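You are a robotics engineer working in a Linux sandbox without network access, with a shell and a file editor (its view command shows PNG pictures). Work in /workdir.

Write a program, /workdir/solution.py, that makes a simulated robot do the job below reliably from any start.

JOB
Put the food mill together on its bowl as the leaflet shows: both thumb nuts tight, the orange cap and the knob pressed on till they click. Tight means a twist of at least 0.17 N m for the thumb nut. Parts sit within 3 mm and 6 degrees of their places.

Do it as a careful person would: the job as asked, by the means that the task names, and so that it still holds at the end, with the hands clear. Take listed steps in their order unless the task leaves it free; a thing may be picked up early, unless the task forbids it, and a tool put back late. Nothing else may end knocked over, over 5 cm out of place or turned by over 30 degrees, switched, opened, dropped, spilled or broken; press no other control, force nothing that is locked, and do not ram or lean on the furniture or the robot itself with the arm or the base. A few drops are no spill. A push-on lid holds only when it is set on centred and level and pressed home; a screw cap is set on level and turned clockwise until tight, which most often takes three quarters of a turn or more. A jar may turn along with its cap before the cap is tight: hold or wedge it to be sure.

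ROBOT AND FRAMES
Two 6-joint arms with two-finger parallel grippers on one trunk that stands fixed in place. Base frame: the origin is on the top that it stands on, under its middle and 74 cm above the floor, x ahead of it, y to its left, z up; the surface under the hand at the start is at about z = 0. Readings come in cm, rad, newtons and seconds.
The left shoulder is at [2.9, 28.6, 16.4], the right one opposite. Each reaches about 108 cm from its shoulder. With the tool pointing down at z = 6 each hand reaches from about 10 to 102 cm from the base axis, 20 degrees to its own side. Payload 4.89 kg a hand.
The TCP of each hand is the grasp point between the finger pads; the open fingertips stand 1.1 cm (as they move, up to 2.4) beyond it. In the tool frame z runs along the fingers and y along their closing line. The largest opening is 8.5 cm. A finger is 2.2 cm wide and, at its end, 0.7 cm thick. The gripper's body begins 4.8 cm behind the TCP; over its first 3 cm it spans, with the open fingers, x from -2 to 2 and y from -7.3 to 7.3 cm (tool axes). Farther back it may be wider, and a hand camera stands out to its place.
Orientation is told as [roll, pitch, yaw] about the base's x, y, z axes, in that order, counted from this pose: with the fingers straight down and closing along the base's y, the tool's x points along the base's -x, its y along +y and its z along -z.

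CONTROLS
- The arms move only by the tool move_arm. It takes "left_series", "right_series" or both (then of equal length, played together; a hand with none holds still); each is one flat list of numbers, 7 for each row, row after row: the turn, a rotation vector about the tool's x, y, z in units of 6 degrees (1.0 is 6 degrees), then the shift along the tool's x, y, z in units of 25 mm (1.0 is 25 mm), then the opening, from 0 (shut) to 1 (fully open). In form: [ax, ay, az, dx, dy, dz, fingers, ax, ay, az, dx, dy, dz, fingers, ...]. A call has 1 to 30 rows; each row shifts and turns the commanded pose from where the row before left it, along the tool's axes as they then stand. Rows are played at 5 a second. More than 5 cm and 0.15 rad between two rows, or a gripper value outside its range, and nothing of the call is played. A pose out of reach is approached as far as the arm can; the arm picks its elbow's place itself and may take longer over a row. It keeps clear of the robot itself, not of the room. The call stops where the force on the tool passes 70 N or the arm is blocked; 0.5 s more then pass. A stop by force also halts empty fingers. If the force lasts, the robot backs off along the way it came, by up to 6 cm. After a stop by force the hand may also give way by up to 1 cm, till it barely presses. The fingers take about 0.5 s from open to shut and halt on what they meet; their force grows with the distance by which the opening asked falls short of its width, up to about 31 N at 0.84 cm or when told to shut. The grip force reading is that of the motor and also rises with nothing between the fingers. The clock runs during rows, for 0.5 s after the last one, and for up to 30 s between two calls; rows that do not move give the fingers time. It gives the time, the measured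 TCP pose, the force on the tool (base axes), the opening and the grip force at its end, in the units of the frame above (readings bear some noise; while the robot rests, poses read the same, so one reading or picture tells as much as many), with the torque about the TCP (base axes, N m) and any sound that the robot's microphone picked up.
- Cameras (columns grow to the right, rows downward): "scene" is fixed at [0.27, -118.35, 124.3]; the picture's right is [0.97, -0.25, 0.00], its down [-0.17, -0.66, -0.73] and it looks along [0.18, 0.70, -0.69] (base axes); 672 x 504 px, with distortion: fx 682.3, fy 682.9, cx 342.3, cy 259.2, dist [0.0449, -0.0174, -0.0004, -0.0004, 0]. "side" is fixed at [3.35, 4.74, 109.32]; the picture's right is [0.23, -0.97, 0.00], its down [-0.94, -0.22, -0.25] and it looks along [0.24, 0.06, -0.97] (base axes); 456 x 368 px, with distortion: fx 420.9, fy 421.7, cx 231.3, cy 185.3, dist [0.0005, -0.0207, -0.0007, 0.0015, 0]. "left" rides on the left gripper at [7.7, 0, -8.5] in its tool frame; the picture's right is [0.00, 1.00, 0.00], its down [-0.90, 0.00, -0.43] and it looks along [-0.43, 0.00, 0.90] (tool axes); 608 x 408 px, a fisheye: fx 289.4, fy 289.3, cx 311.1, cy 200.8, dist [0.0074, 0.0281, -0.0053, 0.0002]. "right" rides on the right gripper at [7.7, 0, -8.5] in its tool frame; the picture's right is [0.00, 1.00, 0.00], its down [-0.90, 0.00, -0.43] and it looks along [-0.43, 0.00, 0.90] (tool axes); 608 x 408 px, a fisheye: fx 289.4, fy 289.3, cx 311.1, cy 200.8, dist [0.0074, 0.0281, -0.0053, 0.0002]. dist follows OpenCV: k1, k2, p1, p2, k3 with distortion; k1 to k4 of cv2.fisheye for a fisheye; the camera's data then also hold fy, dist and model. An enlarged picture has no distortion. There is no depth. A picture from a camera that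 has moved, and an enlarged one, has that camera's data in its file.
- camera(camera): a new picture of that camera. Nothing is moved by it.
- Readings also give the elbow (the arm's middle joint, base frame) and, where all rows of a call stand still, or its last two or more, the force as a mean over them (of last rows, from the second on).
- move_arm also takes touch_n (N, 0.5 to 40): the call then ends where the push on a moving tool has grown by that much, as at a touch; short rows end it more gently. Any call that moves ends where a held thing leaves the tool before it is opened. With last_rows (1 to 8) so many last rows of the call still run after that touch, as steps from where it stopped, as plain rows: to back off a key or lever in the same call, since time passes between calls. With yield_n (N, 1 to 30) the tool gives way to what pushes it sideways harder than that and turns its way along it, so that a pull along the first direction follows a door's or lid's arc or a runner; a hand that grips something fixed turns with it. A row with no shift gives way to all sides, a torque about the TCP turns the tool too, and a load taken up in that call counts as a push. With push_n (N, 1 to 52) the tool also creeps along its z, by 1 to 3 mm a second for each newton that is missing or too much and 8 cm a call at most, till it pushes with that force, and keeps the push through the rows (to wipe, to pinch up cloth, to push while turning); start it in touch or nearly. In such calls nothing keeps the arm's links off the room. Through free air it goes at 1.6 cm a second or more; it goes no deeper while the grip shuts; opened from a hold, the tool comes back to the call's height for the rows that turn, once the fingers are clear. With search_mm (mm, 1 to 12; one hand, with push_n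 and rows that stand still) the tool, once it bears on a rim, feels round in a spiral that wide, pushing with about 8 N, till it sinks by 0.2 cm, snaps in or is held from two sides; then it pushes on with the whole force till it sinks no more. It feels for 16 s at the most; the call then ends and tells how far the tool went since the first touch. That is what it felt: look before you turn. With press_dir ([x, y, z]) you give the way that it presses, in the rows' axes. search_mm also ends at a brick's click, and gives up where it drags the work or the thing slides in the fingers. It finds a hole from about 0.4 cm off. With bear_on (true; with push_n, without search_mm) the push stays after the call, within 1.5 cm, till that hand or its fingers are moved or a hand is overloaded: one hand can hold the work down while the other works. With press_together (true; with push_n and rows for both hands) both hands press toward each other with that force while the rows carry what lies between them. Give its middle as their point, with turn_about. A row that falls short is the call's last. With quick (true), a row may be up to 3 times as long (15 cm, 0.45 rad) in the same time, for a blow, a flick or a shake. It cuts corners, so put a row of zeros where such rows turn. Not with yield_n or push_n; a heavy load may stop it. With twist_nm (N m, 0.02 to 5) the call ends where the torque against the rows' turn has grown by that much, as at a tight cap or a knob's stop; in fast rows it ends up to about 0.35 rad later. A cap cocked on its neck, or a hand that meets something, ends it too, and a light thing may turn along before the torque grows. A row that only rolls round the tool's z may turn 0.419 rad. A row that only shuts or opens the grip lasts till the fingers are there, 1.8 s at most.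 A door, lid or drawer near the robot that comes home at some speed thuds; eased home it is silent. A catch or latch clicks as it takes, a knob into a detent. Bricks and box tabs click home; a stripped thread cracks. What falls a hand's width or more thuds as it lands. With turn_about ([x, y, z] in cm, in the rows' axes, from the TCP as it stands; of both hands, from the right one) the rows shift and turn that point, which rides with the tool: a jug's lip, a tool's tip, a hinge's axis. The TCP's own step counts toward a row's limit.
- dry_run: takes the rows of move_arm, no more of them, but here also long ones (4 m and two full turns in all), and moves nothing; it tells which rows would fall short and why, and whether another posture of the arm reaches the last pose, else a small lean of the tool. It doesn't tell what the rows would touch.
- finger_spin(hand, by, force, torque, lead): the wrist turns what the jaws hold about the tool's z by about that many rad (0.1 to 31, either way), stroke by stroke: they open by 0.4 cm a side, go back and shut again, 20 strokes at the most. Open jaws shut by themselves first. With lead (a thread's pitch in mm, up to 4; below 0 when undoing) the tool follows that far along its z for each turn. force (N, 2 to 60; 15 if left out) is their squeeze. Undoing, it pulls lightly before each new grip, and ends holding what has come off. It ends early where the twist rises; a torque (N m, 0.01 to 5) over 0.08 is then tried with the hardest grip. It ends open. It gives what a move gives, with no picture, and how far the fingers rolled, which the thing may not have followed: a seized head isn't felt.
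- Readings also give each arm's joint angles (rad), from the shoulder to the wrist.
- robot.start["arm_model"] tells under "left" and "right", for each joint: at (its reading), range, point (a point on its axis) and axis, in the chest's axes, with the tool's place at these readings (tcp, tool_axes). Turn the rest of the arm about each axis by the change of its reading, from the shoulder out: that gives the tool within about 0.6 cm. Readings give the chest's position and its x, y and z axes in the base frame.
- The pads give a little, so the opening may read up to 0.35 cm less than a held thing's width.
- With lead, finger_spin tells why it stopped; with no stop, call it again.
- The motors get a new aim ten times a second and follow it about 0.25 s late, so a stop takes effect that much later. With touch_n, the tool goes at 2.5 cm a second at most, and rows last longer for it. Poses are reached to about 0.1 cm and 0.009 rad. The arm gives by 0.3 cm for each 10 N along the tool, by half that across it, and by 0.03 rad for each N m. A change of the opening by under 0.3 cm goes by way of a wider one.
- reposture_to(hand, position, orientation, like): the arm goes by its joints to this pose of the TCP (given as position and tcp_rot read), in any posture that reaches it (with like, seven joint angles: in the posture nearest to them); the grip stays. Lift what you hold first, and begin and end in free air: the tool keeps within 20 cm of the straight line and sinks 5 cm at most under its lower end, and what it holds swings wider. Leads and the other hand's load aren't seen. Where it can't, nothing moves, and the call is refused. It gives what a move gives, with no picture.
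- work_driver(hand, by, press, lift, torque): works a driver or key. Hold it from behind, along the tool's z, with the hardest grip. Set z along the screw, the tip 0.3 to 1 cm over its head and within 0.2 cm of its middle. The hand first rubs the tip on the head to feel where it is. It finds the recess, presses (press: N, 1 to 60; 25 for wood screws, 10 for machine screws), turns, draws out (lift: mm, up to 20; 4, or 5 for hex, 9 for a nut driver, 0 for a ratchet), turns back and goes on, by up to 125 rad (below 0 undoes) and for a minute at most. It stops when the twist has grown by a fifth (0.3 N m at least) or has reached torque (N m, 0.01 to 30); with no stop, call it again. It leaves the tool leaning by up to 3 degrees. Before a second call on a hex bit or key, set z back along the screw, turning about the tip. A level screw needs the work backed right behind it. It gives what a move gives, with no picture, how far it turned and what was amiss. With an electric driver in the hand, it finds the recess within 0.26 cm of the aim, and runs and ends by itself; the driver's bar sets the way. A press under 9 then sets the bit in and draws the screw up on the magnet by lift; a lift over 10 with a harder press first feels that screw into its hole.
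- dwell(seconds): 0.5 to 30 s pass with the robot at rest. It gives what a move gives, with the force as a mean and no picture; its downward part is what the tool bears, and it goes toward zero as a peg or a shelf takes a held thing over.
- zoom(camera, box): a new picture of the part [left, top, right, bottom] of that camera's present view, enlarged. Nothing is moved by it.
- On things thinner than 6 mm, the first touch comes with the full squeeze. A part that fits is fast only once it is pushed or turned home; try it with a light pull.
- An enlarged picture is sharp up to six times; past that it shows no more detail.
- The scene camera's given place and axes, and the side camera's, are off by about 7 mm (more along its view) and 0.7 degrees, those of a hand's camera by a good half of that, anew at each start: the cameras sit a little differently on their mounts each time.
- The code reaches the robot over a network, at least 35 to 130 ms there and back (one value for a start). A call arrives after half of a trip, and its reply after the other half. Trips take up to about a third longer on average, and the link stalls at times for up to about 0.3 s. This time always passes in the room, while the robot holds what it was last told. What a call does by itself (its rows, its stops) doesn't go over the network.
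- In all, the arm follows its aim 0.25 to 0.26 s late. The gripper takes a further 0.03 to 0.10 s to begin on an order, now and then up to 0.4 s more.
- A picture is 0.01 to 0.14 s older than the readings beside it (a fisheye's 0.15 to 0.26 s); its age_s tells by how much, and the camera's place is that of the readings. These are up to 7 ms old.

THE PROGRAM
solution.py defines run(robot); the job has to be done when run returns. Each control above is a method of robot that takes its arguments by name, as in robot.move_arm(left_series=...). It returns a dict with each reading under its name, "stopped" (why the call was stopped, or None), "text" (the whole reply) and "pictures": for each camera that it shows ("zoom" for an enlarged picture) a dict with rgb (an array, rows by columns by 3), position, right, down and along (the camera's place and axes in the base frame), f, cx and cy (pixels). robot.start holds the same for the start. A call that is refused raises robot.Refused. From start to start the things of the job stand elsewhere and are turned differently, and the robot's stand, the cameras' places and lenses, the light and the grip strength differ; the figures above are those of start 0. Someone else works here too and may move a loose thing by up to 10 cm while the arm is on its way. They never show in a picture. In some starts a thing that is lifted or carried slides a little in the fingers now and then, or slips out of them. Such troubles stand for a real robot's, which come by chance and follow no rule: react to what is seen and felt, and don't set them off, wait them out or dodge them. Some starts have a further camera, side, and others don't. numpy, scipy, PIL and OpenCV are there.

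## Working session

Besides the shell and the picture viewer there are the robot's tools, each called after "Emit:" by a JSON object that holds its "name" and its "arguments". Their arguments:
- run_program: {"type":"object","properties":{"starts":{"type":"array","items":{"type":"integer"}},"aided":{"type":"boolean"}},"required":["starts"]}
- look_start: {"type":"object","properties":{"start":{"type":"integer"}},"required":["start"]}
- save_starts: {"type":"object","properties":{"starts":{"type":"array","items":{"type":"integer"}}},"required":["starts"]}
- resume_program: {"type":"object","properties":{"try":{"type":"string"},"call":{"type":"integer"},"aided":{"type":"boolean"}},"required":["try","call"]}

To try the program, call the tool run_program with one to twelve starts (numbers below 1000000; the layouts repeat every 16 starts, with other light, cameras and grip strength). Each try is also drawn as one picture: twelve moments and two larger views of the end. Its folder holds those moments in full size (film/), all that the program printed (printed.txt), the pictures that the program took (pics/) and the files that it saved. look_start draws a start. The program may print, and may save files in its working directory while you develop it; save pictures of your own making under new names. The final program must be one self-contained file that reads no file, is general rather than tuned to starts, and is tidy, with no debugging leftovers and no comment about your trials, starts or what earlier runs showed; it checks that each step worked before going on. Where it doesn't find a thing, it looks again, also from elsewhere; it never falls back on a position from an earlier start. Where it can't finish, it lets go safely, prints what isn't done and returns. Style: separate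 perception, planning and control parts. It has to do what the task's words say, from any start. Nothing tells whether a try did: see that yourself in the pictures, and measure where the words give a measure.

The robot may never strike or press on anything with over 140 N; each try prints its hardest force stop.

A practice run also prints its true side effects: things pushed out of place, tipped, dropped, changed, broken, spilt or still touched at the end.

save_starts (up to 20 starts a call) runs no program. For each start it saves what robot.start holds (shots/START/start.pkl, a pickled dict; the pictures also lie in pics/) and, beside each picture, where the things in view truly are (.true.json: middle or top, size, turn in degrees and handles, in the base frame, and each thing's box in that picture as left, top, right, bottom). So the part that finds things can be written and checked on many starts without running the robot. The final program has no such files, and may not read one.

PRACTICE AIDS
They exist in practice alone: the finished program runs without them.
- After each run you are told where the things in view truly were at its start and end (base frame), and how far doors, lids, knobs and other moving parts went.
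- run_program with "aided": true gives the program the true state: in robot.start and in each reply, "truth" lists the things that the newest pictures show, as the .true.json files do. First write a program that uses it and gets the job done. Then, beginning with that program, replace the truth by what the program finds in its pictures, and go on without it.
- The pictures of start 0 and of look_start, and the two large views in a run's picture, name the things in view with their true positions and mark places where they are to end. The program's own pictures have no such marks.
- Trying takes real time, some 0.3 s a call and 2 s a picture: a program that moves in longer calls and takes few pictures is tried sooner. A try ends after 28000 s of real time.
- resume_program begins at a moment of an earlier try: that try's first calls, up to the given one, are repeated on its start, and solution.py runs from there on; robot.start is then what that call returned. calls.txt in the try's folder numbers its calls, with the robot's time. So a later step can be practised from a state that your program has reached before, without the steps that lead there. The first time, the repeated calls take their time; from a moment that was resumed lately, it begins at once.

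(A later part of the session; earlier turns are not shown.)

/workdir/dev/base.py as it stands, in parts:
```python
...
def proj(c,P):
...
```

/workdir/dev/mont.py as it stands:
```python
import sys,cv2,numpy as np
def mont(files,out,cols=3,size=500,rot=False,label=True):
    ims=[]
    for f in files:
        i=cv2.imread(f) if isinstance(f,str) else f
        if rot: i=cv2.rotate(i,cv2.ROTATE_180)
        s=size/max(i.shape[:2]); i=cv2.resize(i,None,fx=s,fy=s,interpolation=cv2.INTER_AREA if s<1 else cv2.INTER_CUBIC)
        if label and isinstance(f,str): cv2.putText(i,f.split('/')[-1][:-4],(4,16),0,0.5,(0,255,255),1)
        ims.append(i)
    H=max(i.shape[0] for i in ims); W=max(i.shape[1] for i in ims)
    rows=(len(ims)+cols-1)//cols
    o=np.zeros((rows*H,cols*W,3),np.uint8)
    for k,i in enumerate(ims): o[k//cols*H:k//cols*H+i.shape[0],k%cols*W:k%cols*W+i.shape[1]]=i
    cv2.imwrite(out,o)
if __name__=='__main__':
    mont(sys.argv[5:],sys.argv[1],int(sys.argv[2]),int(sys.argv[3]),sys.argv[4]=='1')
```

```bash
cd /workdir; cat runs/004_start0/printed.txt | cut -c1-600; python3 dev/mont.py v/b.png 4 420 1 runs/004_start0/{leaf,spacer,shaft,crank,mill,bridge}*.png
```

```text
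spacer sleeve 0 [ 31.90701019 -35.4         10.09204313] [ 31.63 -35.71  10.01]
spacer sleeve 1 [ 27.32157881 -35.6682954   11.98166824] [ 27.73 -35.01  19.02]
shaft cap 0 [ 30.6        -28.09298981   9.09204313] [ 30.75 -28.15   8.98]
shaft cap 1 [ 32.12157881 -34.4682954   10.98166824] [ 32.02 -33.71  18.93]
crank knob 0 [26.9         3.90701019 11.99204313] [26.87  3.97 11.7 ]
crank knob 1 [28.87932598 -5.62829317 12.99383902] [28.73 -5.63 13.09]
STOPPED stopped in row 13 (right hand): the force on the tool passed its limit at 70 N (the readings are from after the stop); the commanded pose is now the measured one
STOPPED stopped in row 2 (right hand): the arm was blocked; the commanded pose is now the measured one
mill crank 0 [47.98882596  4.85350509 11.49204313] [45.6   4.37 19.74]
mill crank 1 [38.43230386 -0.66395552 12.1058433 ] [38.48 -0.76 12.11]
bridge bar 0 [ 41.10701019 -18.          11.89204313] [ 41.23 -18.25  11.86]
STOPPED stopped in row 14 (right hand): the arm was blocked (hand on something outside); the commanded pose is now the measured one
STOPPED stopped in row 2 (right hand): the arm was blocked (hand on something outside); the commanded pose is now the measured one
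bridge bar 1 [ 40.40732416 -18.95345714  14.17941424] [ 40.41 -18.44  20.36]
bridge bar 2 [ 35.         -24.56621512  13.65299617] [ 34.95 -24.72  13.57]
crank tray 0 [ 44.10701019 -18.          16.49204313] [ 44.19 -18.    16.37]
[15.3, -28.1, 2] 0 {'stopped': None, 'right hand would fall short': "row 2 (row 2: the arm would meet the robot's body; short by 14.4 cm and 0.0 rad; no clear posture reaches the last pose from here; it does with the tool turned by [-0.524, 0.0, 0.0] rad about the base axes)", 'pictures': {}}
[15.3, -28.1, 2] 90 {'stopped': None, 'right hand would fall short': "row 2 (row 2: the arm would meet the robot's body; short by 21.9 cm and 0.0 rad; no clear posture reaches the last pose from here; it does with the tool turned by [-0.192, -0.192, 0.0] rad about the base axes)", 'pictures': {}}
[15.3, -28.1, 2] -90 {'stopped': None, 'right hand would fall short': "row 2 (row 2: the arm would meet the robot's body; short by 21.9 cm and 0.0 rad; no clear posture reaches the last pose from here; it does with the tool turned by [-0.192, -0.192, 0.0] rad about the base axes)", 'pictures': {}}
[19.5, -32.5, 2] 0 {'stopped': None, 'right hand would fall short': "row 2 (row 2: the arm would meet the robot's body; short by 19.3 cm and 0.0 rad; no clear posture reaches the last pose from here; it does with the tool turned by [-0.367, 0.367, 0.0] rad about the base axes)", 'pictures': {}}
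[19.5, -32.5, 2] 90 {'stopped': None, 'right hand would fall short': "row 2 (row 2: the arm would meet the robot's body; short by 22.1 cm and 0.0 rad; no clear posture reaches the last pose from here; it does with the tool turned by [-0.262, 0.0, 0.0] rad about the base axes)", 'pictures': {}}
[19.5, -32.5, 2] -90 {'stopped': None, 'right hand would fall short': "row 2 (row 2: the arm would meet the robot's body; short by 22.1 cm and 0.0 rad; no clear posture reaches the last pose from here; it does with the tool turned by [-0.262, 0.0, 0.0] rad about the base axes)", 'pictures': {}}
[20.5, -24.6, 1] 0 {'stopped': None, 'right hand would fall short': "row 2 (row 2: the arm would meet the robot's body; short by 7.3 cm and 0.0 rad; no clear posture reaches the last pose from here; it does with the tool turned by [-0.262, 0.0, 0.0] rad about the base axes)", 'pictures': {}}
[20.5, -24.6, 1] 90 {'stopped': None, 'right hand would fall short': "row 2 (row 2: the arm would meet the robot's body; short by 3.3 cm and 0.0 rad; no clear posture reaches the last pose from here; it does with the tool turned by [0.0, -0.262, 0.0] rad about the base axes)", 'pictures': {}}
[20.5, -24.6, 1] -90 {'stopped': None, 'right hand would fall short': "row 2 (row 2: the arm would meet the robot's body; short by 3.3 cm and 0.0 rad; no clear posture reaches the last pose from here; it does with the tool turned by [0.0, 0.262, 0.0] rad about the base axes)", 'pictures': {}}
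[12.7, -12.9, 1] 0 {'stopped': None, 'every row is in reach': '', 'pictures': {}}
[12.7, -12.9, 1] 90 {'stopped': None, 'every row is in reach': '', 'pictures': {}}
[12.7, -12.9, 1] -90 {'stopped': None, 'every row is in reach': '', 'pictures': {}}
[15.1, -16.6, 1] 0 {'stopped': None, 'every row is in reach': '', 'pictures': {}}
[15.1, -16.6, 1] 90 {'stopped': None, 'every row is in reach': '', 'pictures': {}}
[15.1, -16.6, 1] -90 {'stopped': None, 'every row is in reach': '', 'pictures': {}}
[16.9, -20.1, 1] 0 {'stopped': None, 'right hand would fall short': "row 2 (row 2: the arm would meet the robot's body; short by 2.1 cm and 0.0 rad; no clear posture reaches the last pose from here; it does with the tool turned by [-0.262, 0.0, 0.0] rad about the base axes)", 'pictures': {}}
[16.9, -20.1, 1] 90 {'stopped': None, 'right hand would fall short': "row 2 (row 2: the arm would meet the robot's body; short by 1.6 cm and 0.0 rad; no clear posture reaches the last pose from here; it does with the tool turned by [0.0, -0.262, 0.0] rad about the base axes)", 'pictures': {}}
[16.9, -20.1, 1] -90 {'stopped': None, 'right hand would fall short': "row 2 (row 2: the arm would meet the robot's body; short by 1.6 cm and 0.0 rad; no clear posture reaches the last pose from here; it does with the tool turned by [0.0, 0.262, 0.0] rad about the base axes)", 'pictures': {}}
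```

View /workdir/v/b.png

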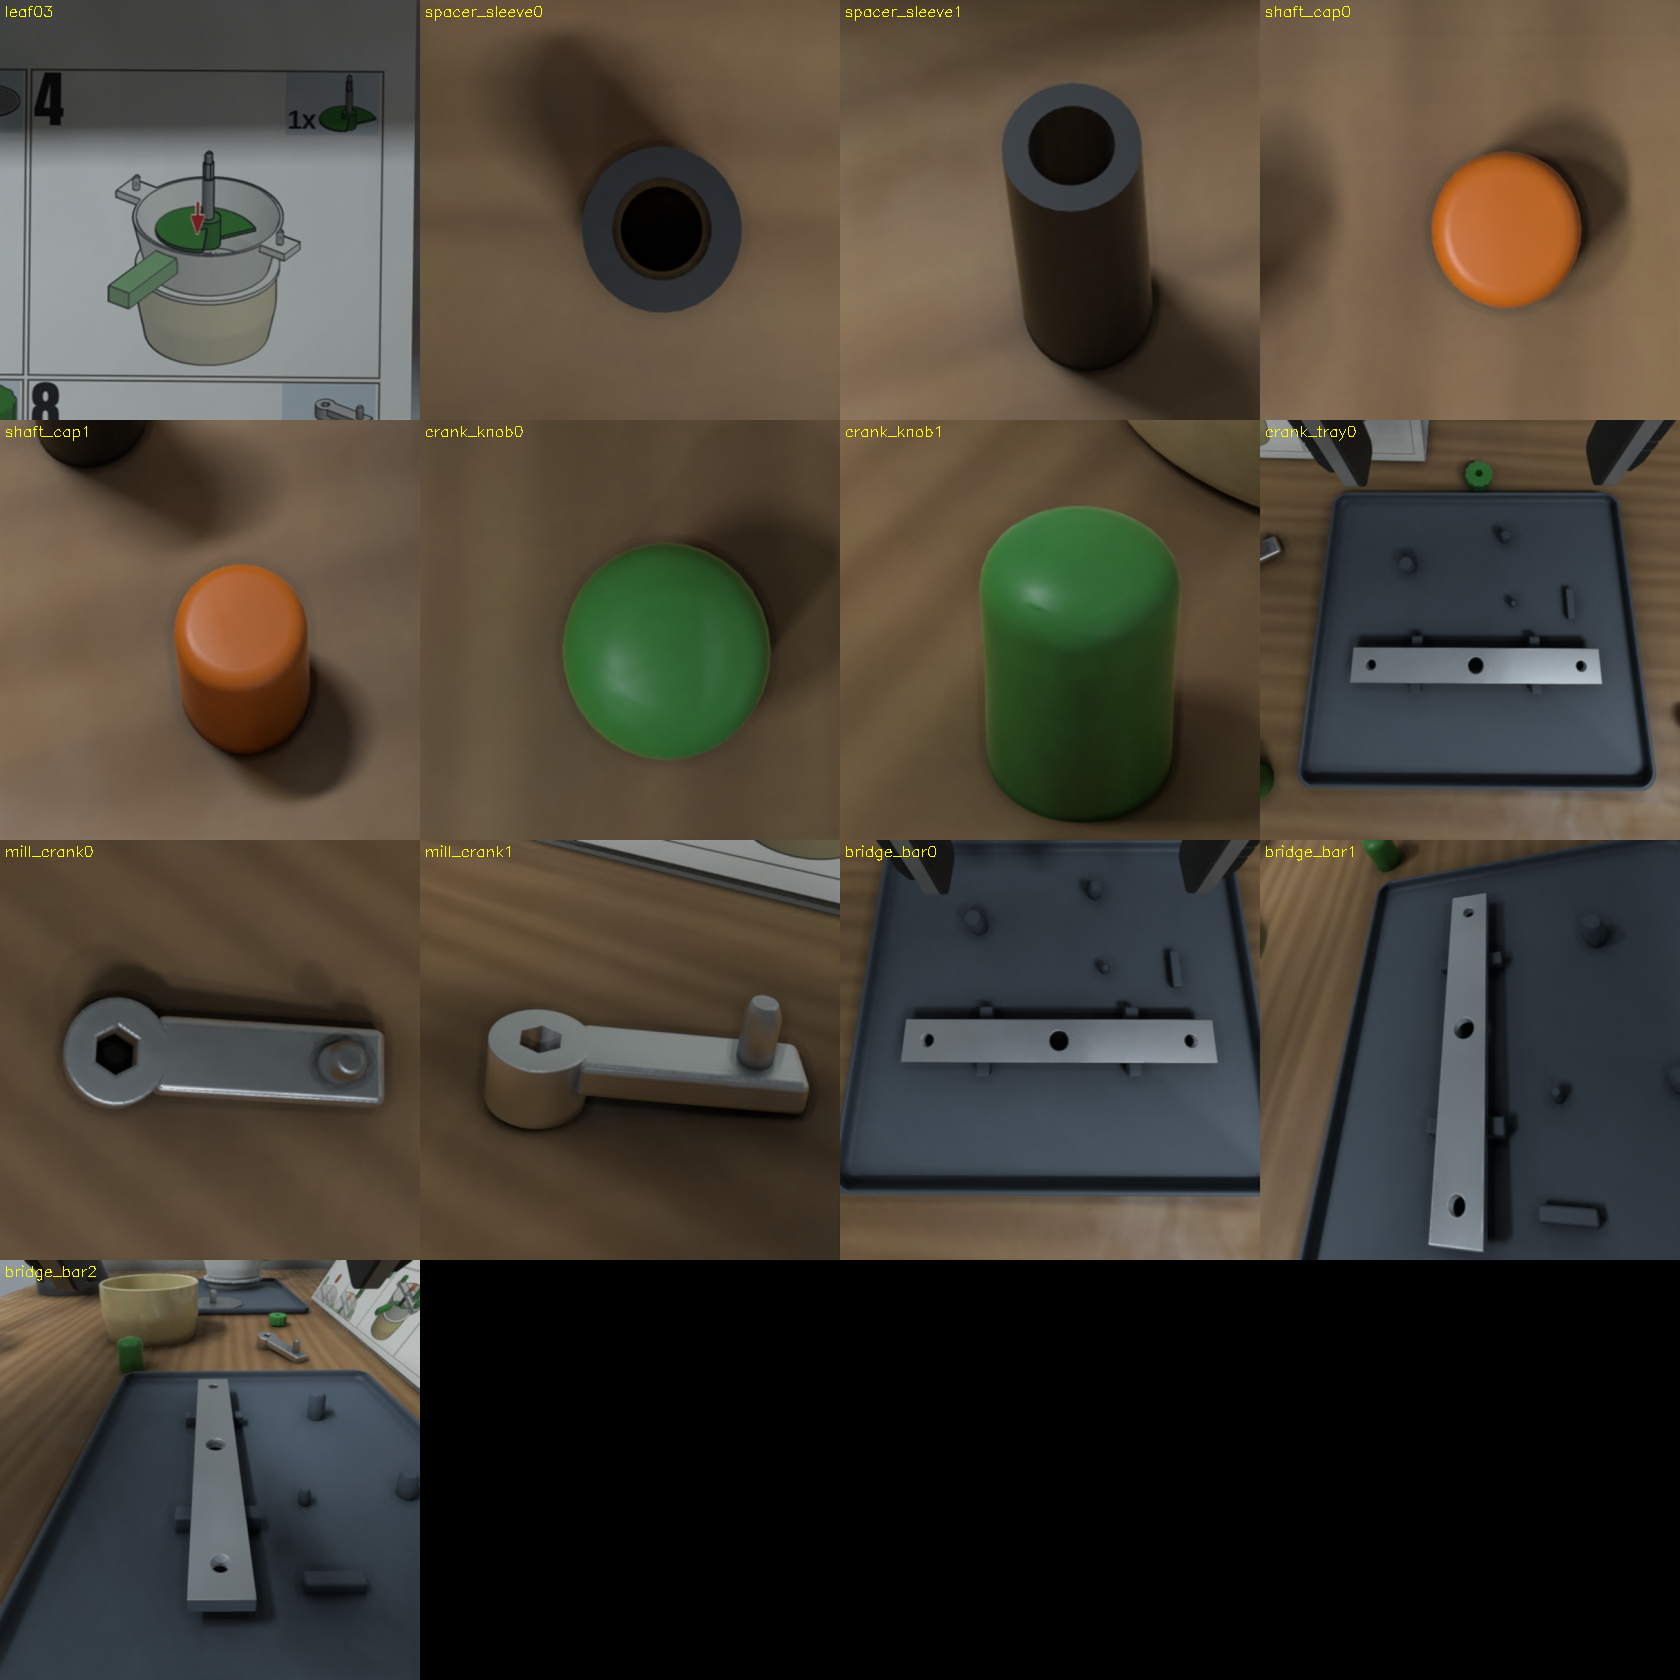

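```bash
cd /workdir; ls runs/004_start0/film; python3 dev/mont.py v/b.png 3 600 0 shots/{0,3,6,9,13,14}/pics/000_scene.png shots/{0,9,14}/pics/000_side.png
```

```text
00_0s.png
01_7s.png
02_19s.png
03_25s.png
04_30s.png
05_36s.png
06_48s.png
07_54s.png
08_60s.png
09_66s.png
10_77s.png
11_82s.png
```

View /workdir/v/b.png

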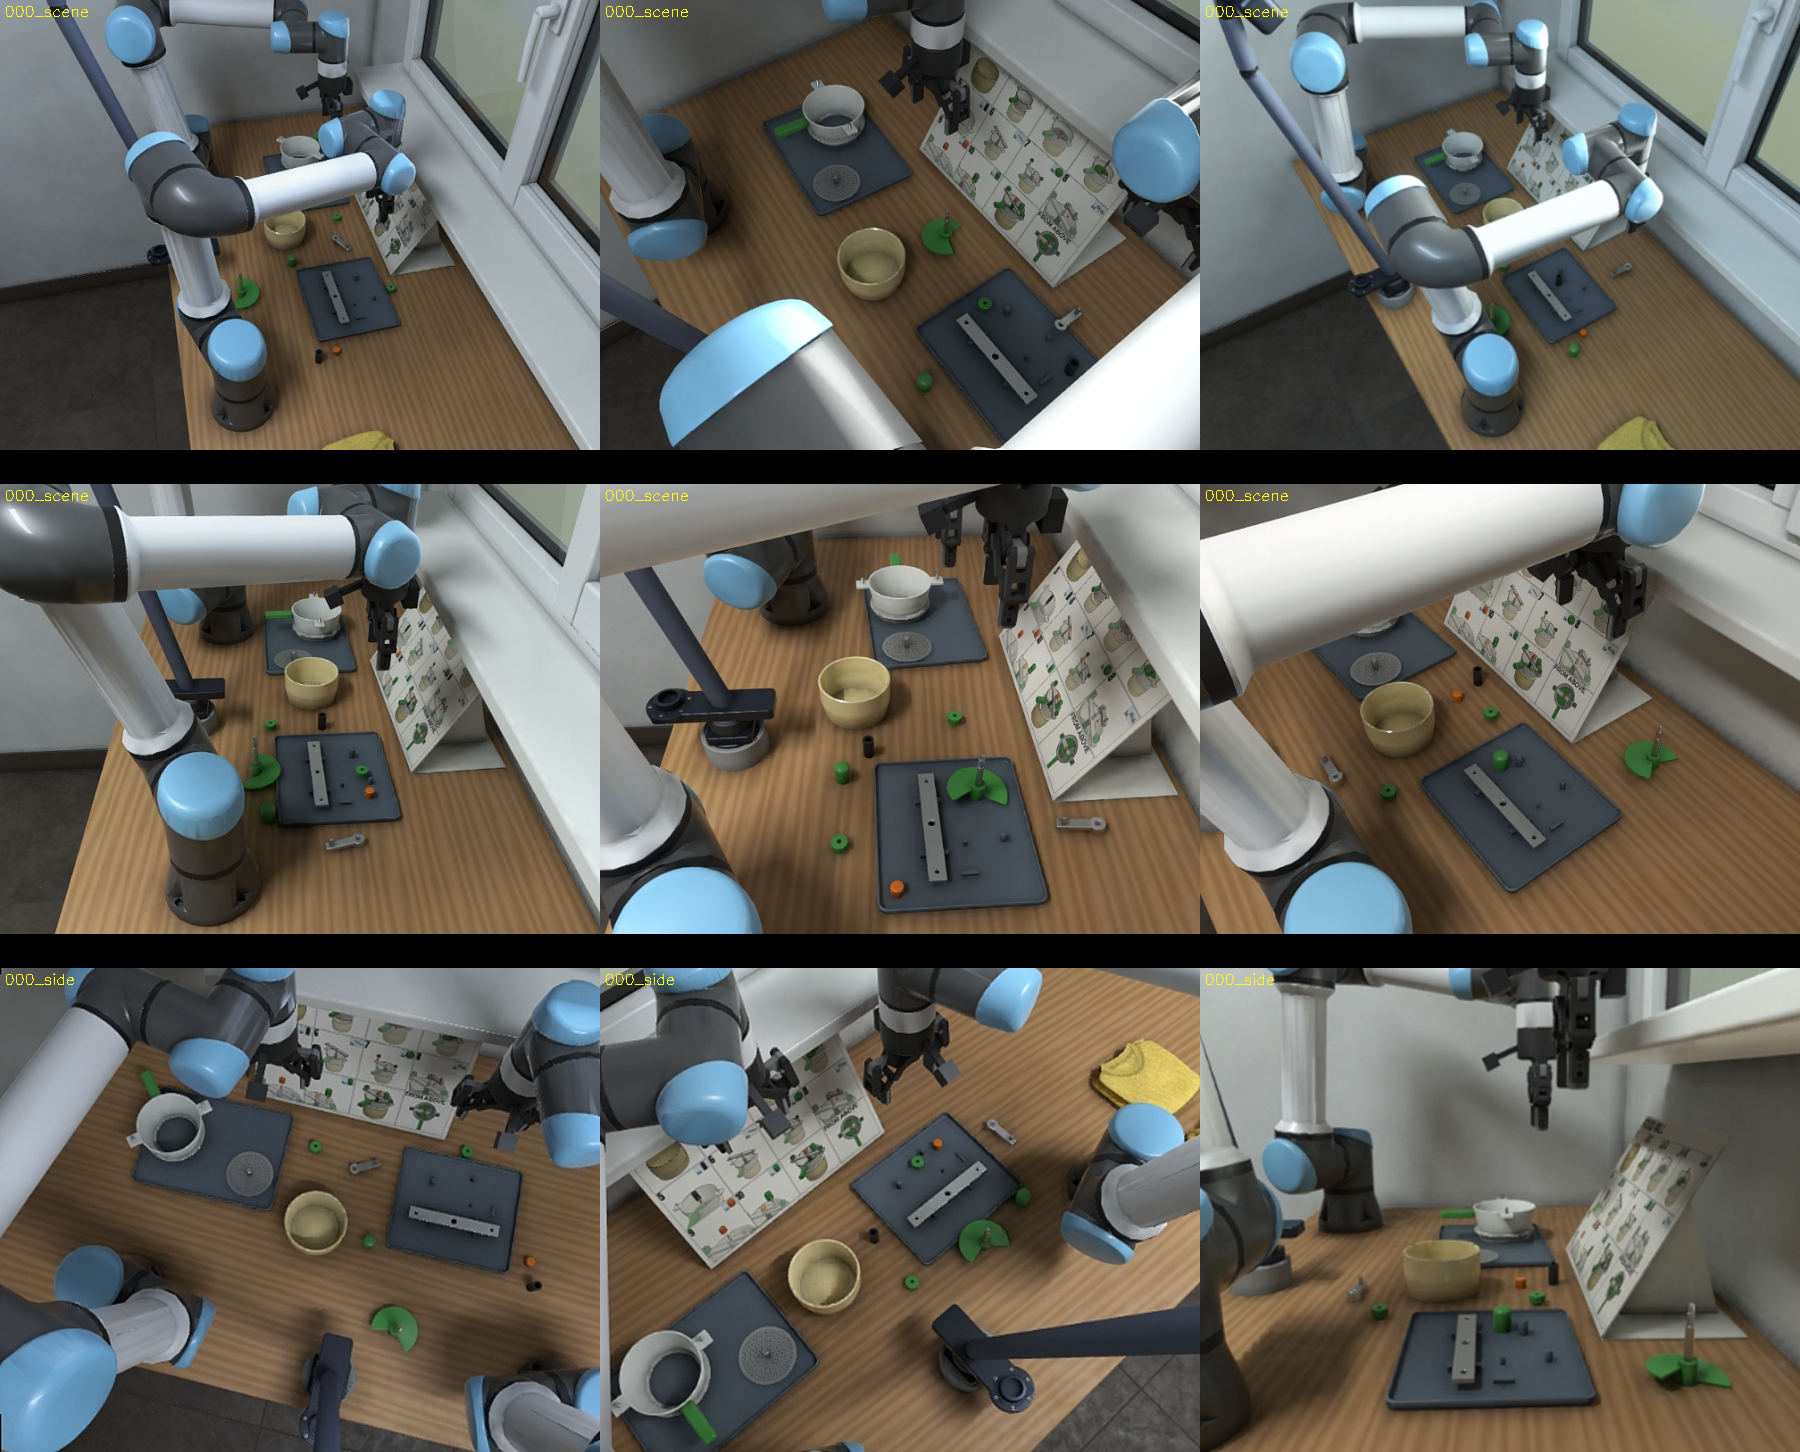

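Emit:
{"name": "save_starts", "arguments": {"starts": [16,17,18,19,20,21,22,23,24,25,26,27,28,29,30,31]}}

```text
shots/16: start.pkl, pics/000_scene.true.json, pics/000_right.true.json, pics/000_left.true.json, pics/000_side.true.json
shots/17: start.pkl, pics/000_scene.true.json, pics/000_right.true.json, pics/000_left.true.json, pics/000_side.true.json
shots/18: start.pkl, pics/000_scene.true.json, pics/000_right.true.json, pics/000_left.true.json, pics/000_side.true.json
shots/19: start.pkl, pics/000_scene.true.json, pics/000_right.true.json, pics/000_left.true.json, pics/000_side.true.json
shots/20: start.pkl, pics/000_scene.true.json, pics/000_right.true.json, pics/000_left.true.json, pics/000_side.true.json
shots/21: start.pkl, pics/000_scene.true.json, pics/000_right.true.json, pics/000_left.true.json, pics/000_side.true.json
shots/22: start.pkl, pics/000_scene.true.json, pics/000_right.true.json, pics/000_left.true.json, pics/000_side.true.json
shots/23: start.pkl, pics/000_scene.true.json, pics/000_right.true.json, pics/000_left.true.json, pics/000_side.true.json
shots/24: start.pkl, pics/000_scene.true.json, pics/000_right.true.json, pics/000_left.true.json, pics/000_side.true.json
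shots/25: start.pkl, pics/000_scene.true.json, pics/000_right.true.json, pics/000_left.true.json, pics/000_side.true.json
shots/26: start.pkl, pics/000_scene.true.json, pics/000_right.true.json, pics/000_left.true.json, pics/000_side.true.json
shots/27: start.pkl, pics/000_scene.true.json, pics/000_right.true.json, pics/000_left.true.json, pics/000_side.true.json
shots/28: start.pkl, pics/000_scene.true.json, pics/000_right.true.json, pics/000_left.true.json, pics/000_side.true.json
shots/29: start.pkl, pics/000_scene.true.json, pics/000_right.true.json, pics/000_left.true.json, pics/000_side.true.json
shots/30: start.pkl, pics/000_scene.true.json, pics/000_right.true.json, pics/000_left.true.json, pics/000_side.true.json
shots/31: start.pkl, pics/000_scene.true.json, pics/000_right.true.json, pics/000_left.true.json, pics/000_side.true.json
```

```bash
cd /workdir; cat > dev/shots.py <<'EOF'
import pickle,json,glob
def truth(s):
    th={}
    for f in glob.glob(f'/workdir/shots/{s}/pics/*.true.json'):
        for t in json.load(open(f))['things']:
            th[(t['name'],tuple(t['centre']))]=t
    return [th[k] for k in sorted(th)]
def start(s): return pickle.load(open(f'/workdir/shots/{s}/start.pkl','rb'))
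EOF
python3 -c "
import sys; sys.path.insert(0,'dev')
from shots import *
import numpy as np
for s in range(16):
    a,b=truth(s),truth(s+16)
    A,B=start(s),start(s+16)
    print(s,[t['centre'] for t in a]==[t['centre'] for t in b], A['left_position'],B['left_position'],list(B['pictures']),A['pictures']['scene']['position'],B['pictures']['scene']['position'],A['pictures']['side']['position'],B['pictures']['side']['position'], A['pictures']['left']['f'],B['pictures']['left']['f'],B['pictures']['right']['f'],A['pictures']['left']['rgb'].shape,B['pictures']['left']['rgb'].shape, B['pictures']['left'].get('model'),A['arm_model']['left']['point'][0],A['chest position'])
"; python3 dev/mont.py v/b.png 4 450 0 shots/{16,17,18,19,20,21,22,23,24,25,26,27,28,29,30,31}/pics/000_left.png
```

```text
0 True [43.3, 19.5, 31.38] [42.91, 20.37, 29.59] ['scene', 'right', 'left', 'side'] [   0.27 -118.35  124.3 ] [ -9.04 -58.54 121.01] [  3.35   4.74 109.32] [ 14.95 -81.11  32.8 ] 289.4 289.4 289.4 (408, 608, 3) (408, 608, 3) fisheye [6.0, 42.0, 0.0] [-0.01, -0.0, 16.41]
1 True [46.07, 11.45, 34.75] [46.24, 10.76, 30.23] ['scene', 'right', 'left', 'side'] [ 18.52 -71.82  73.9 ] [  2.71 -74.73  65.18] [  7.2  -15.23 110.56] [  17.53 -151.37   84.51] 289.4 289.4 289.4 (408, 608, 3) (408, 608, 3) fisheye [6.0, 42.0, 0.0] [0.0, -0.0, 16.4]
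2 True [45.74, 32.5, 35.91] [45.34, 33.03, 28.72] ['scene', 'right', 'left', 'side'] [-10.38 -28.28  95.79] [ -2.19  17.21 112.83] [ -4.17 -66.95  49.7 ] [ 18.25 -72.47  44.84] 289.4 289.4 289.4 (408, 608, 3) (408, 608, 3) fisheye [6.0, 42.0, 0.0] [0.01, 0.0, 16.41]
3 True [45.32, 14.2, 26.87] [44.69, 16.0, 31.7] ['scene', 'right', 'left', 'side'] [  1.01 -42.6   96.32] [ 59.   -93.84  95.25] [  50.76 -119.22   37.63] [  0.74 -77.37  52.55] 289.4 289.4 289.4 (408, 608, 3) (408, 608, 3) fisheye [6.0, 42.0, 0.0] [-0.01, -0.0, 16.4]
4 True [40.74, 24.39, 30.75] [45.07, 33.38, 32.58] ['scene', 'right', 'left', 'side'] [  8.51 -36.45  94.75] [ 25.77 -63.06  69.25] [  -9.73 -100.22   59.18] [  1.19  28.59 109.35] 289.4 289.4 289.4 (408, 608, 3) (408, 608, 3) fisheye [6.0, 42.0, 0.0] [-0.0, -0.01, 16.4]
5 True [45.39, 13.9, 34.31] [42.77, 20.64, 26.96] ['scene', 'right', 'left', 'side'] [ 20.29 -72.85  69.62] [ 14.17 -81.85 112.79] [  7.38   8.62 111.79] [-10.31   0.21 106.34] 289.4 289.4 289.4 (408, 608, 3) (408, 608, 3) fisheye [6.0, 42.0, 0.0] [-0.0, 0.01, 16.41]
6 False [46.89, 7.49, 33.06] [46.34, 10.32, 29.82] ['scene', 'right', 'left', 'side'] [ -25.51 -100.03  136.68] [  7.44  -1.63 107.09] [ 12.59 -85.44  34.04] [ 17.91 -80.25  55.31] 289.4 289.4 289.4 (408, 608, 3) (408, 608, 3) fisheye [6.0, 42.0, 0.0] [0.0, -0.0, 16.38]
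7 True [47.05, 6.46, 26.62] [46.62, 8.96, 33.33] ['scene', 'right', 'left', 'side'] [  7.23 -76.07  67.19] [ -9.68 -41.97  95.83] [  44.05 -122.88   37.85] [ 12.48 -87.76  39.  ] 289.4 289.4 289.4 (408, 608, 3) (408, 608, 3) fisheye [6.0, 42.0, 0.0] [-0.02, -0.01, 16.4]
8 True [36.85, 29.94, 26.93] [38.08, 28.34, 30.23] ['scene', 'right', 'left', 'side'] [  8.37 -94.12  81.21] [ 28.55 -60.25  69.67] [-16.47  16.88 104.61] [-14.49  15.21 105.39] 289.4 289.4 289.4 (408, 608, 3) (408, 608, 3) fisheye [6.0, 42.0, 0.0] [-0.0, -0.01, 16.41]
9 False [38.12, 7.47, 36.77] [37.13, 11.41, 28.64] ['scene', 'right', 'left', 'side'] [  15.1  -105.22   81.3 ] [-18.56 -33.55  94.5 ] [ -8.11  21.3  106.38] [ 27.1  -81.01  48.63] 289.4 289.4 289.4 (408, 608, 3) (408, 608, 3) fisheye [6.0, 42.0, 0.0] [0.02, -0.01, 16.4]
10 True [43.46, 19.09, 26.66] [50.06, 25.34, 34.41] ['scene', 'right', 'left', 'side'] [  6.78 -62.24  68.4 ] [ 10.74 -67.3   66.83] [  40.33 -147.33   62.89] [ -30.36 -137.06   76.24] 289.4 289.4 289.4 (408, 608, 3) (408, 608, 3) fisheye [6.0, 42.0, 0.0] [-0.01, -0.01, 16.4]
11 False [38.83, 0.36, 32.22] [38.74, 3.0, 35.62] ['scene', 'right', 'left', 'side'] [ -2.87 -80.93  69.74] [ 23.64 -84.29  68.55] [  46.5 -121.2   65.4] [-7.000e-02 -2.951e+01  1.127e+02] 289.4 289.4 289.4 (408, 608, 3) (408, 608, 3) fisheye [6.0, 42.0, 0.0] [-0.01, 0.0, 16.4]
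12 True [41.54, 22.99, 26.43] [46.33, 31.64, 31.14] ['scene', 'right', 'left', 'side'] [  8.06 -71.86  68.2 ] [ -5.2   16.11 112.19] [  45.09 -117.03   43.23] [  -2.99 -114.55   52.44] 289.4 289.4 289.4 (408, 608, 3) (408, 608, 3) fisheye [6.0, 42.0, 0.0] [0.0, -0.01, 16.42]
13 True [34.83, 17.18, 26.11] [34.82, 17.15, 29.2] ['scene', 'right', 'left', 'side'] [ 22.89 -65.12  68.78] [ 13.63 -91.87  90.91] [ -7.18   5.39 104.71] [ -3.04  -4.67 104.83] 289.4 289.4 289.4 (408, 608, 3) (408, 608, 3) fisheye [6.0, 42.0, 0.0] [-0.01, 0.02, 16.4]
14 False [47.07, 6.43, 26.33] [45.72, 12.8, 26.98] ['scene', 'right', 'left', 'side'] [  1.84 -74.04  77.87] [-10.75  39.07  99.12] [ 37.84 -96.81  33.3 ] [   9.03 -125.66   59.09] 289.4 289.4 289.4 (408, 608, 3) (408, 608, 3) fisheye [6.0, 42.0, 0.0] [-0.01, 0.0, 16.4]
15 True [45.04, 15.02, 33.11] [43.6, 18.78, 33.29] ['scene', 'right', 'left', 'side'] [-10.39 -55.58 125.46] [ 56.45 -51.96  83.08] [ -4.38 -76.27  44.03] [ -0.55 -77.6   43.5 ] 289.4 289.4 289.4 (408, 608, 3) (408, 608, 3) fisheye [6.0, 42.0, 0.0] [-0.02, 0.0, 16.4]
```

View /workdir/v/b.png

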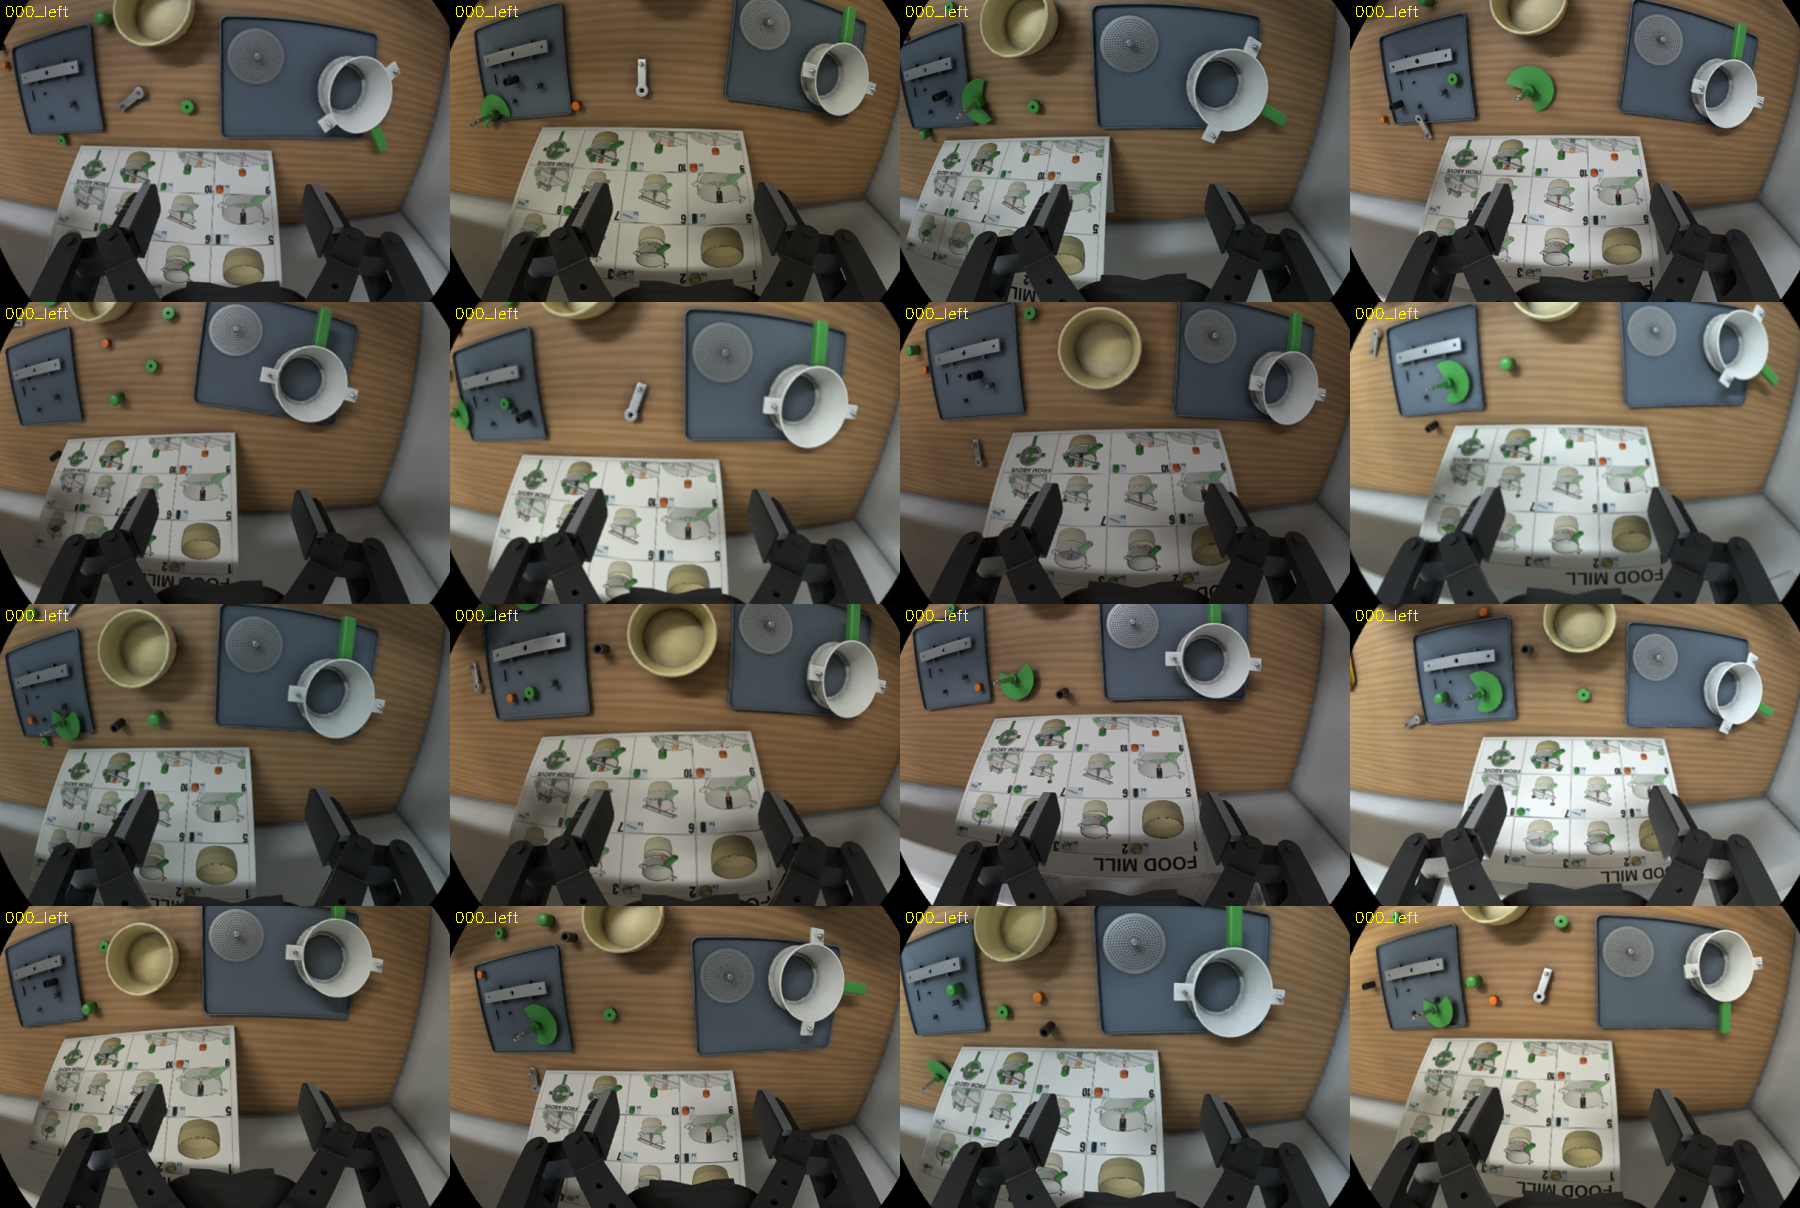

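```bash
cd /workdir; cat > dev/room.py <<'EOF'
import sys; sys.path.insert(0,'/workdir/dev')
from shots import *; from base import *; from mont import mont
def line(im,c,a,b,col):
    P=np.linspace(a,b,200); d=(P-c['position'])@c['along']; P=P[d>5]
    if len(P)==0: return
    a_=np.abs((P-c['position'])@c['right'])/((P-c['position'])@c['along'])<1.2
    for u in proj(c,P[a_])*2+0.5: cv2.circle(im,(int(u[0]),int(u[1])),1,col,-1)
ims=[]
X=float(sys.argv[1]); Z0=float(sys.argv[2]); Z1=float(sys.argv[3]); XW=float(sys.argv[4]); YW=float(sys.argv[5])
for s,cam,dx,dy in [(14,'side',0,-10),(30,'scene',0,-10),(0,'scene',0,0),(16,'side',0,0),(9,'scene',-10,0),(19,'scene',0,0)]:
    c=start(s)['pictures'][cam]; im=cv2.resize(c['rgb'][:,:,::-1],None,fx=2,fy=2)
    line(im,c,[X+dx,-80,Z0],[X+dx,80,Z0],(0,0,255)); line(im,c,[X+dx,-80,Z1],[X+dx,80,Z1],(255,0,0))
    line(im,c,[XW+dx,-80,0],[XW+dx,80,0],(0,255,0)); line(im,c,[-10,YW+dy,0],[80,YW+dy,0],(0,255,255))
    ims.append(im)
mont(ims,'/workdir/v/a.png',2,900)
EOF
python3 dev/room.py 55 38 41 74 70
```

```text
(no output)
```

View /workdir/v/a.png

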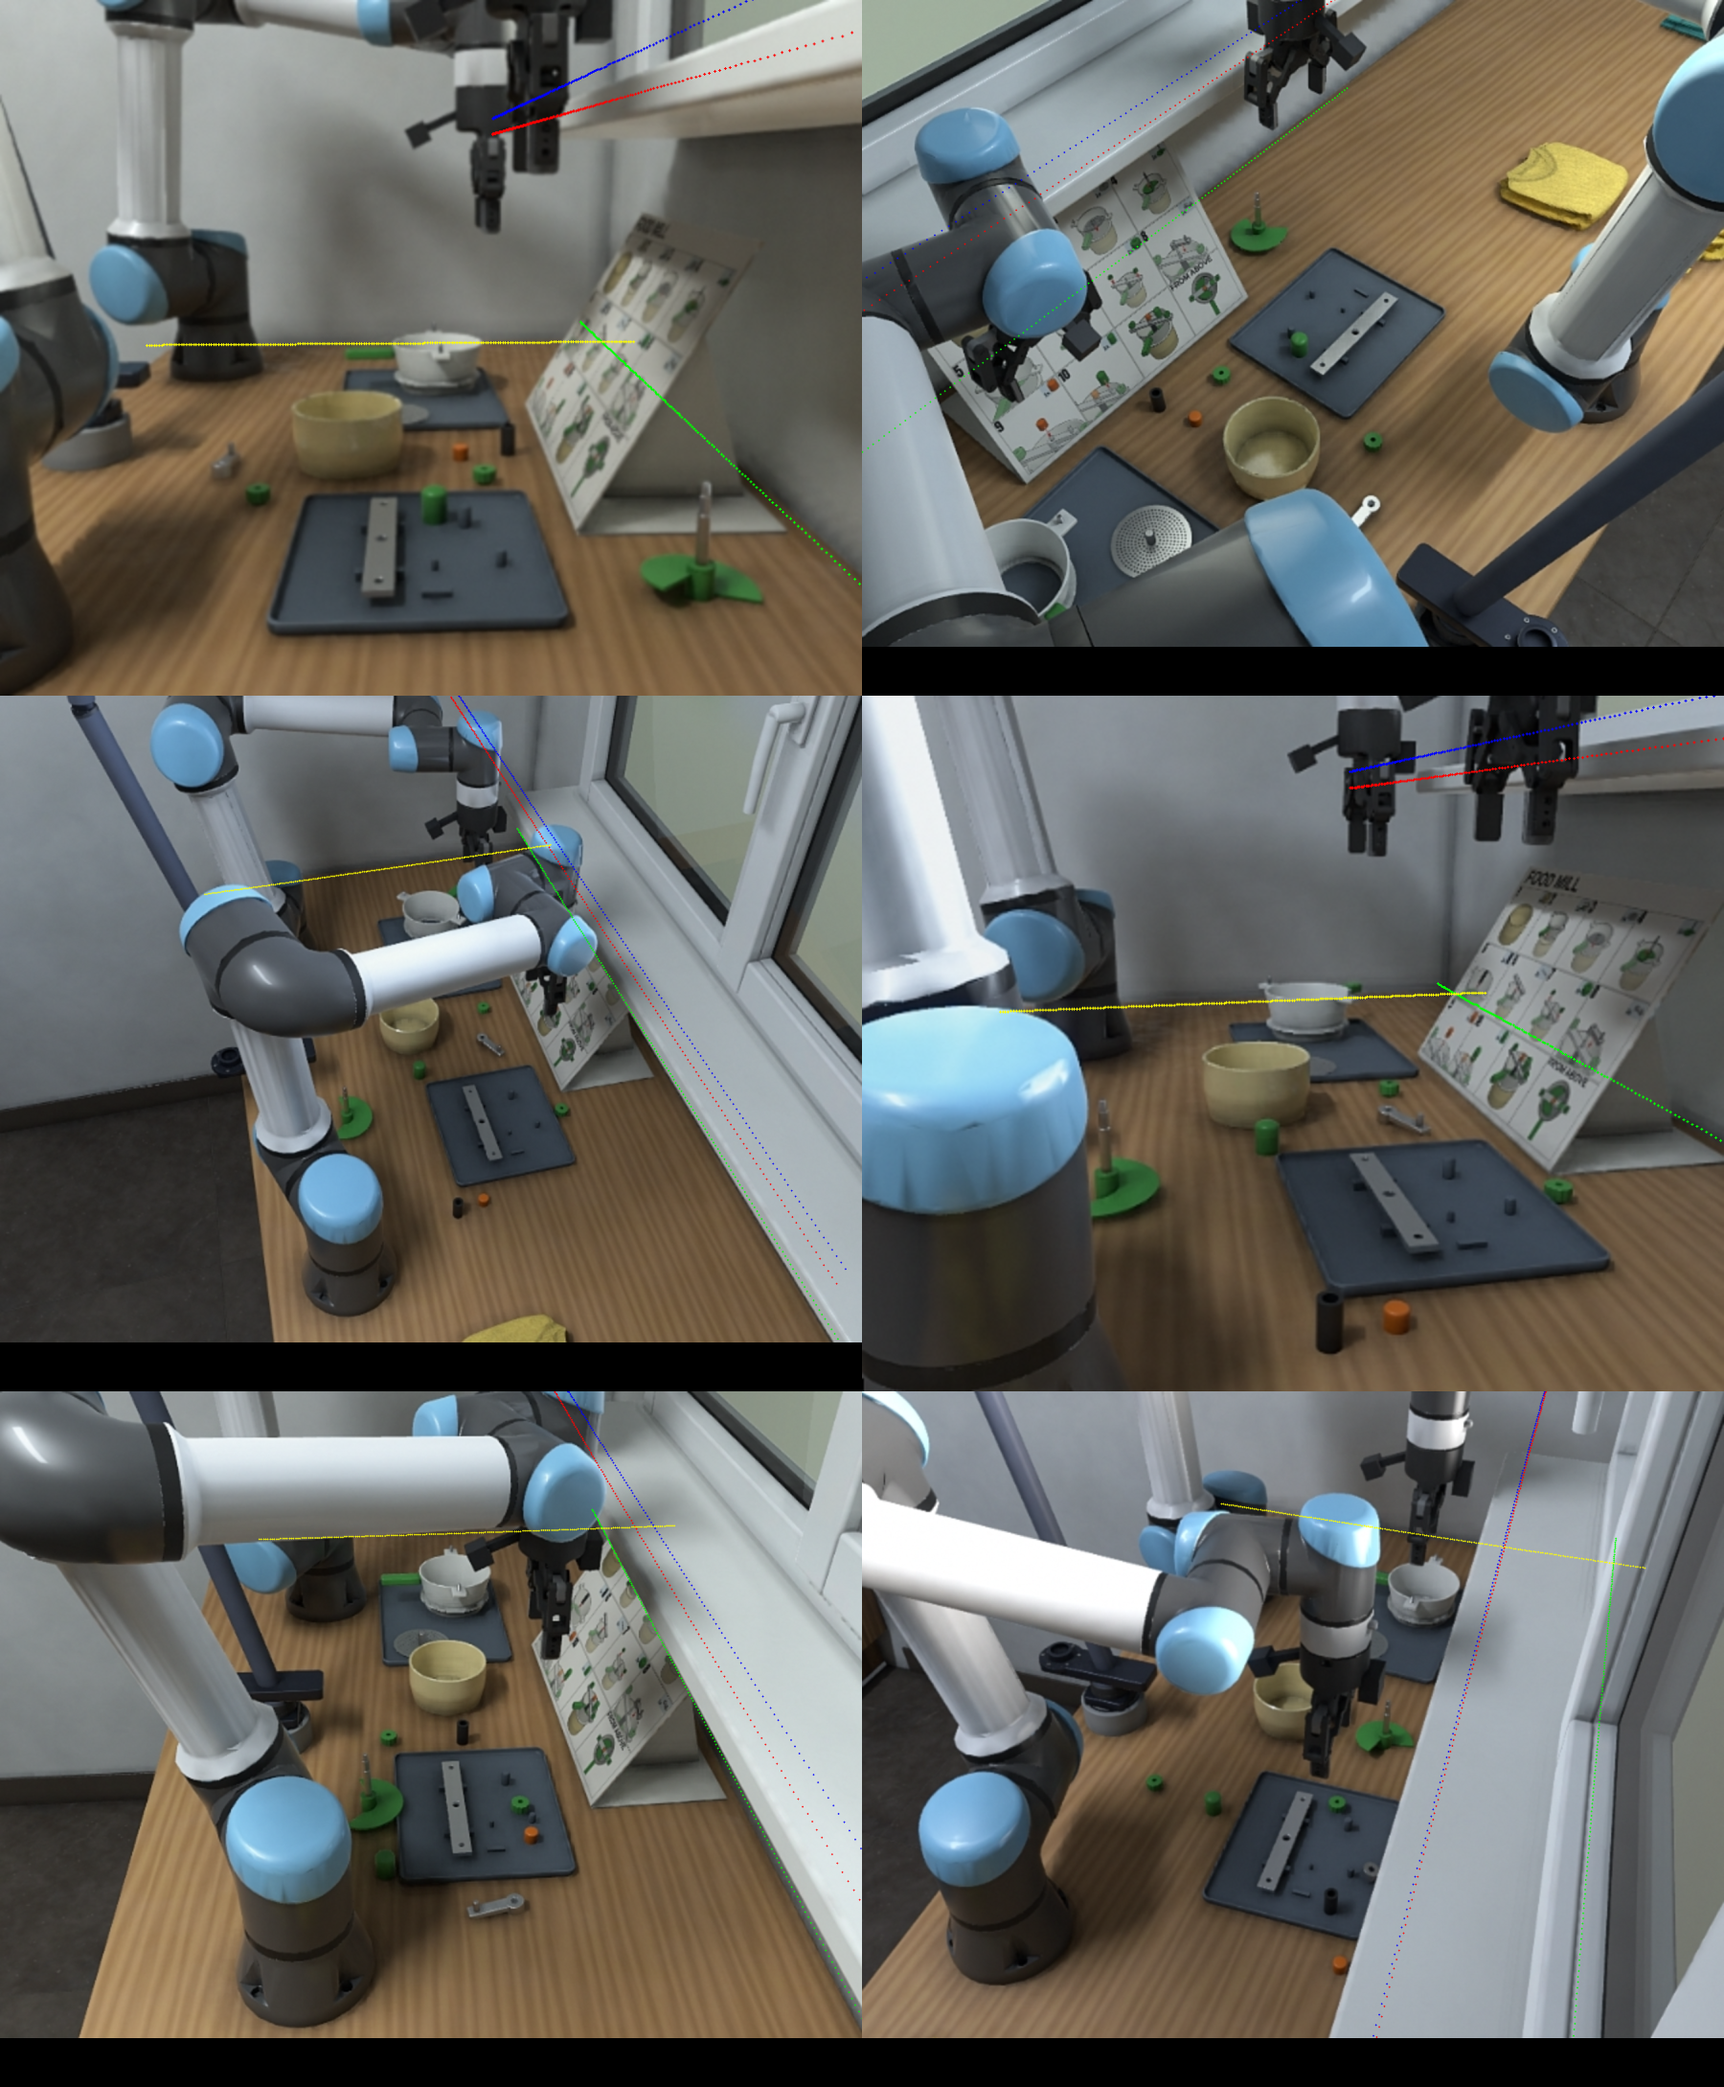

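```bash
cd /workdir; python3 dev/room.py 52.5 34.5 37.5 74 70; python3 -c "
import cv2
i=cv2.imread('v/a.png'); cv2.imwrite('v/a.png',cv2.resize(i,None,fx=0.7,fy=0.7,interpolation=cv2.INTER_AREA))"
```

```text
(no output)
```

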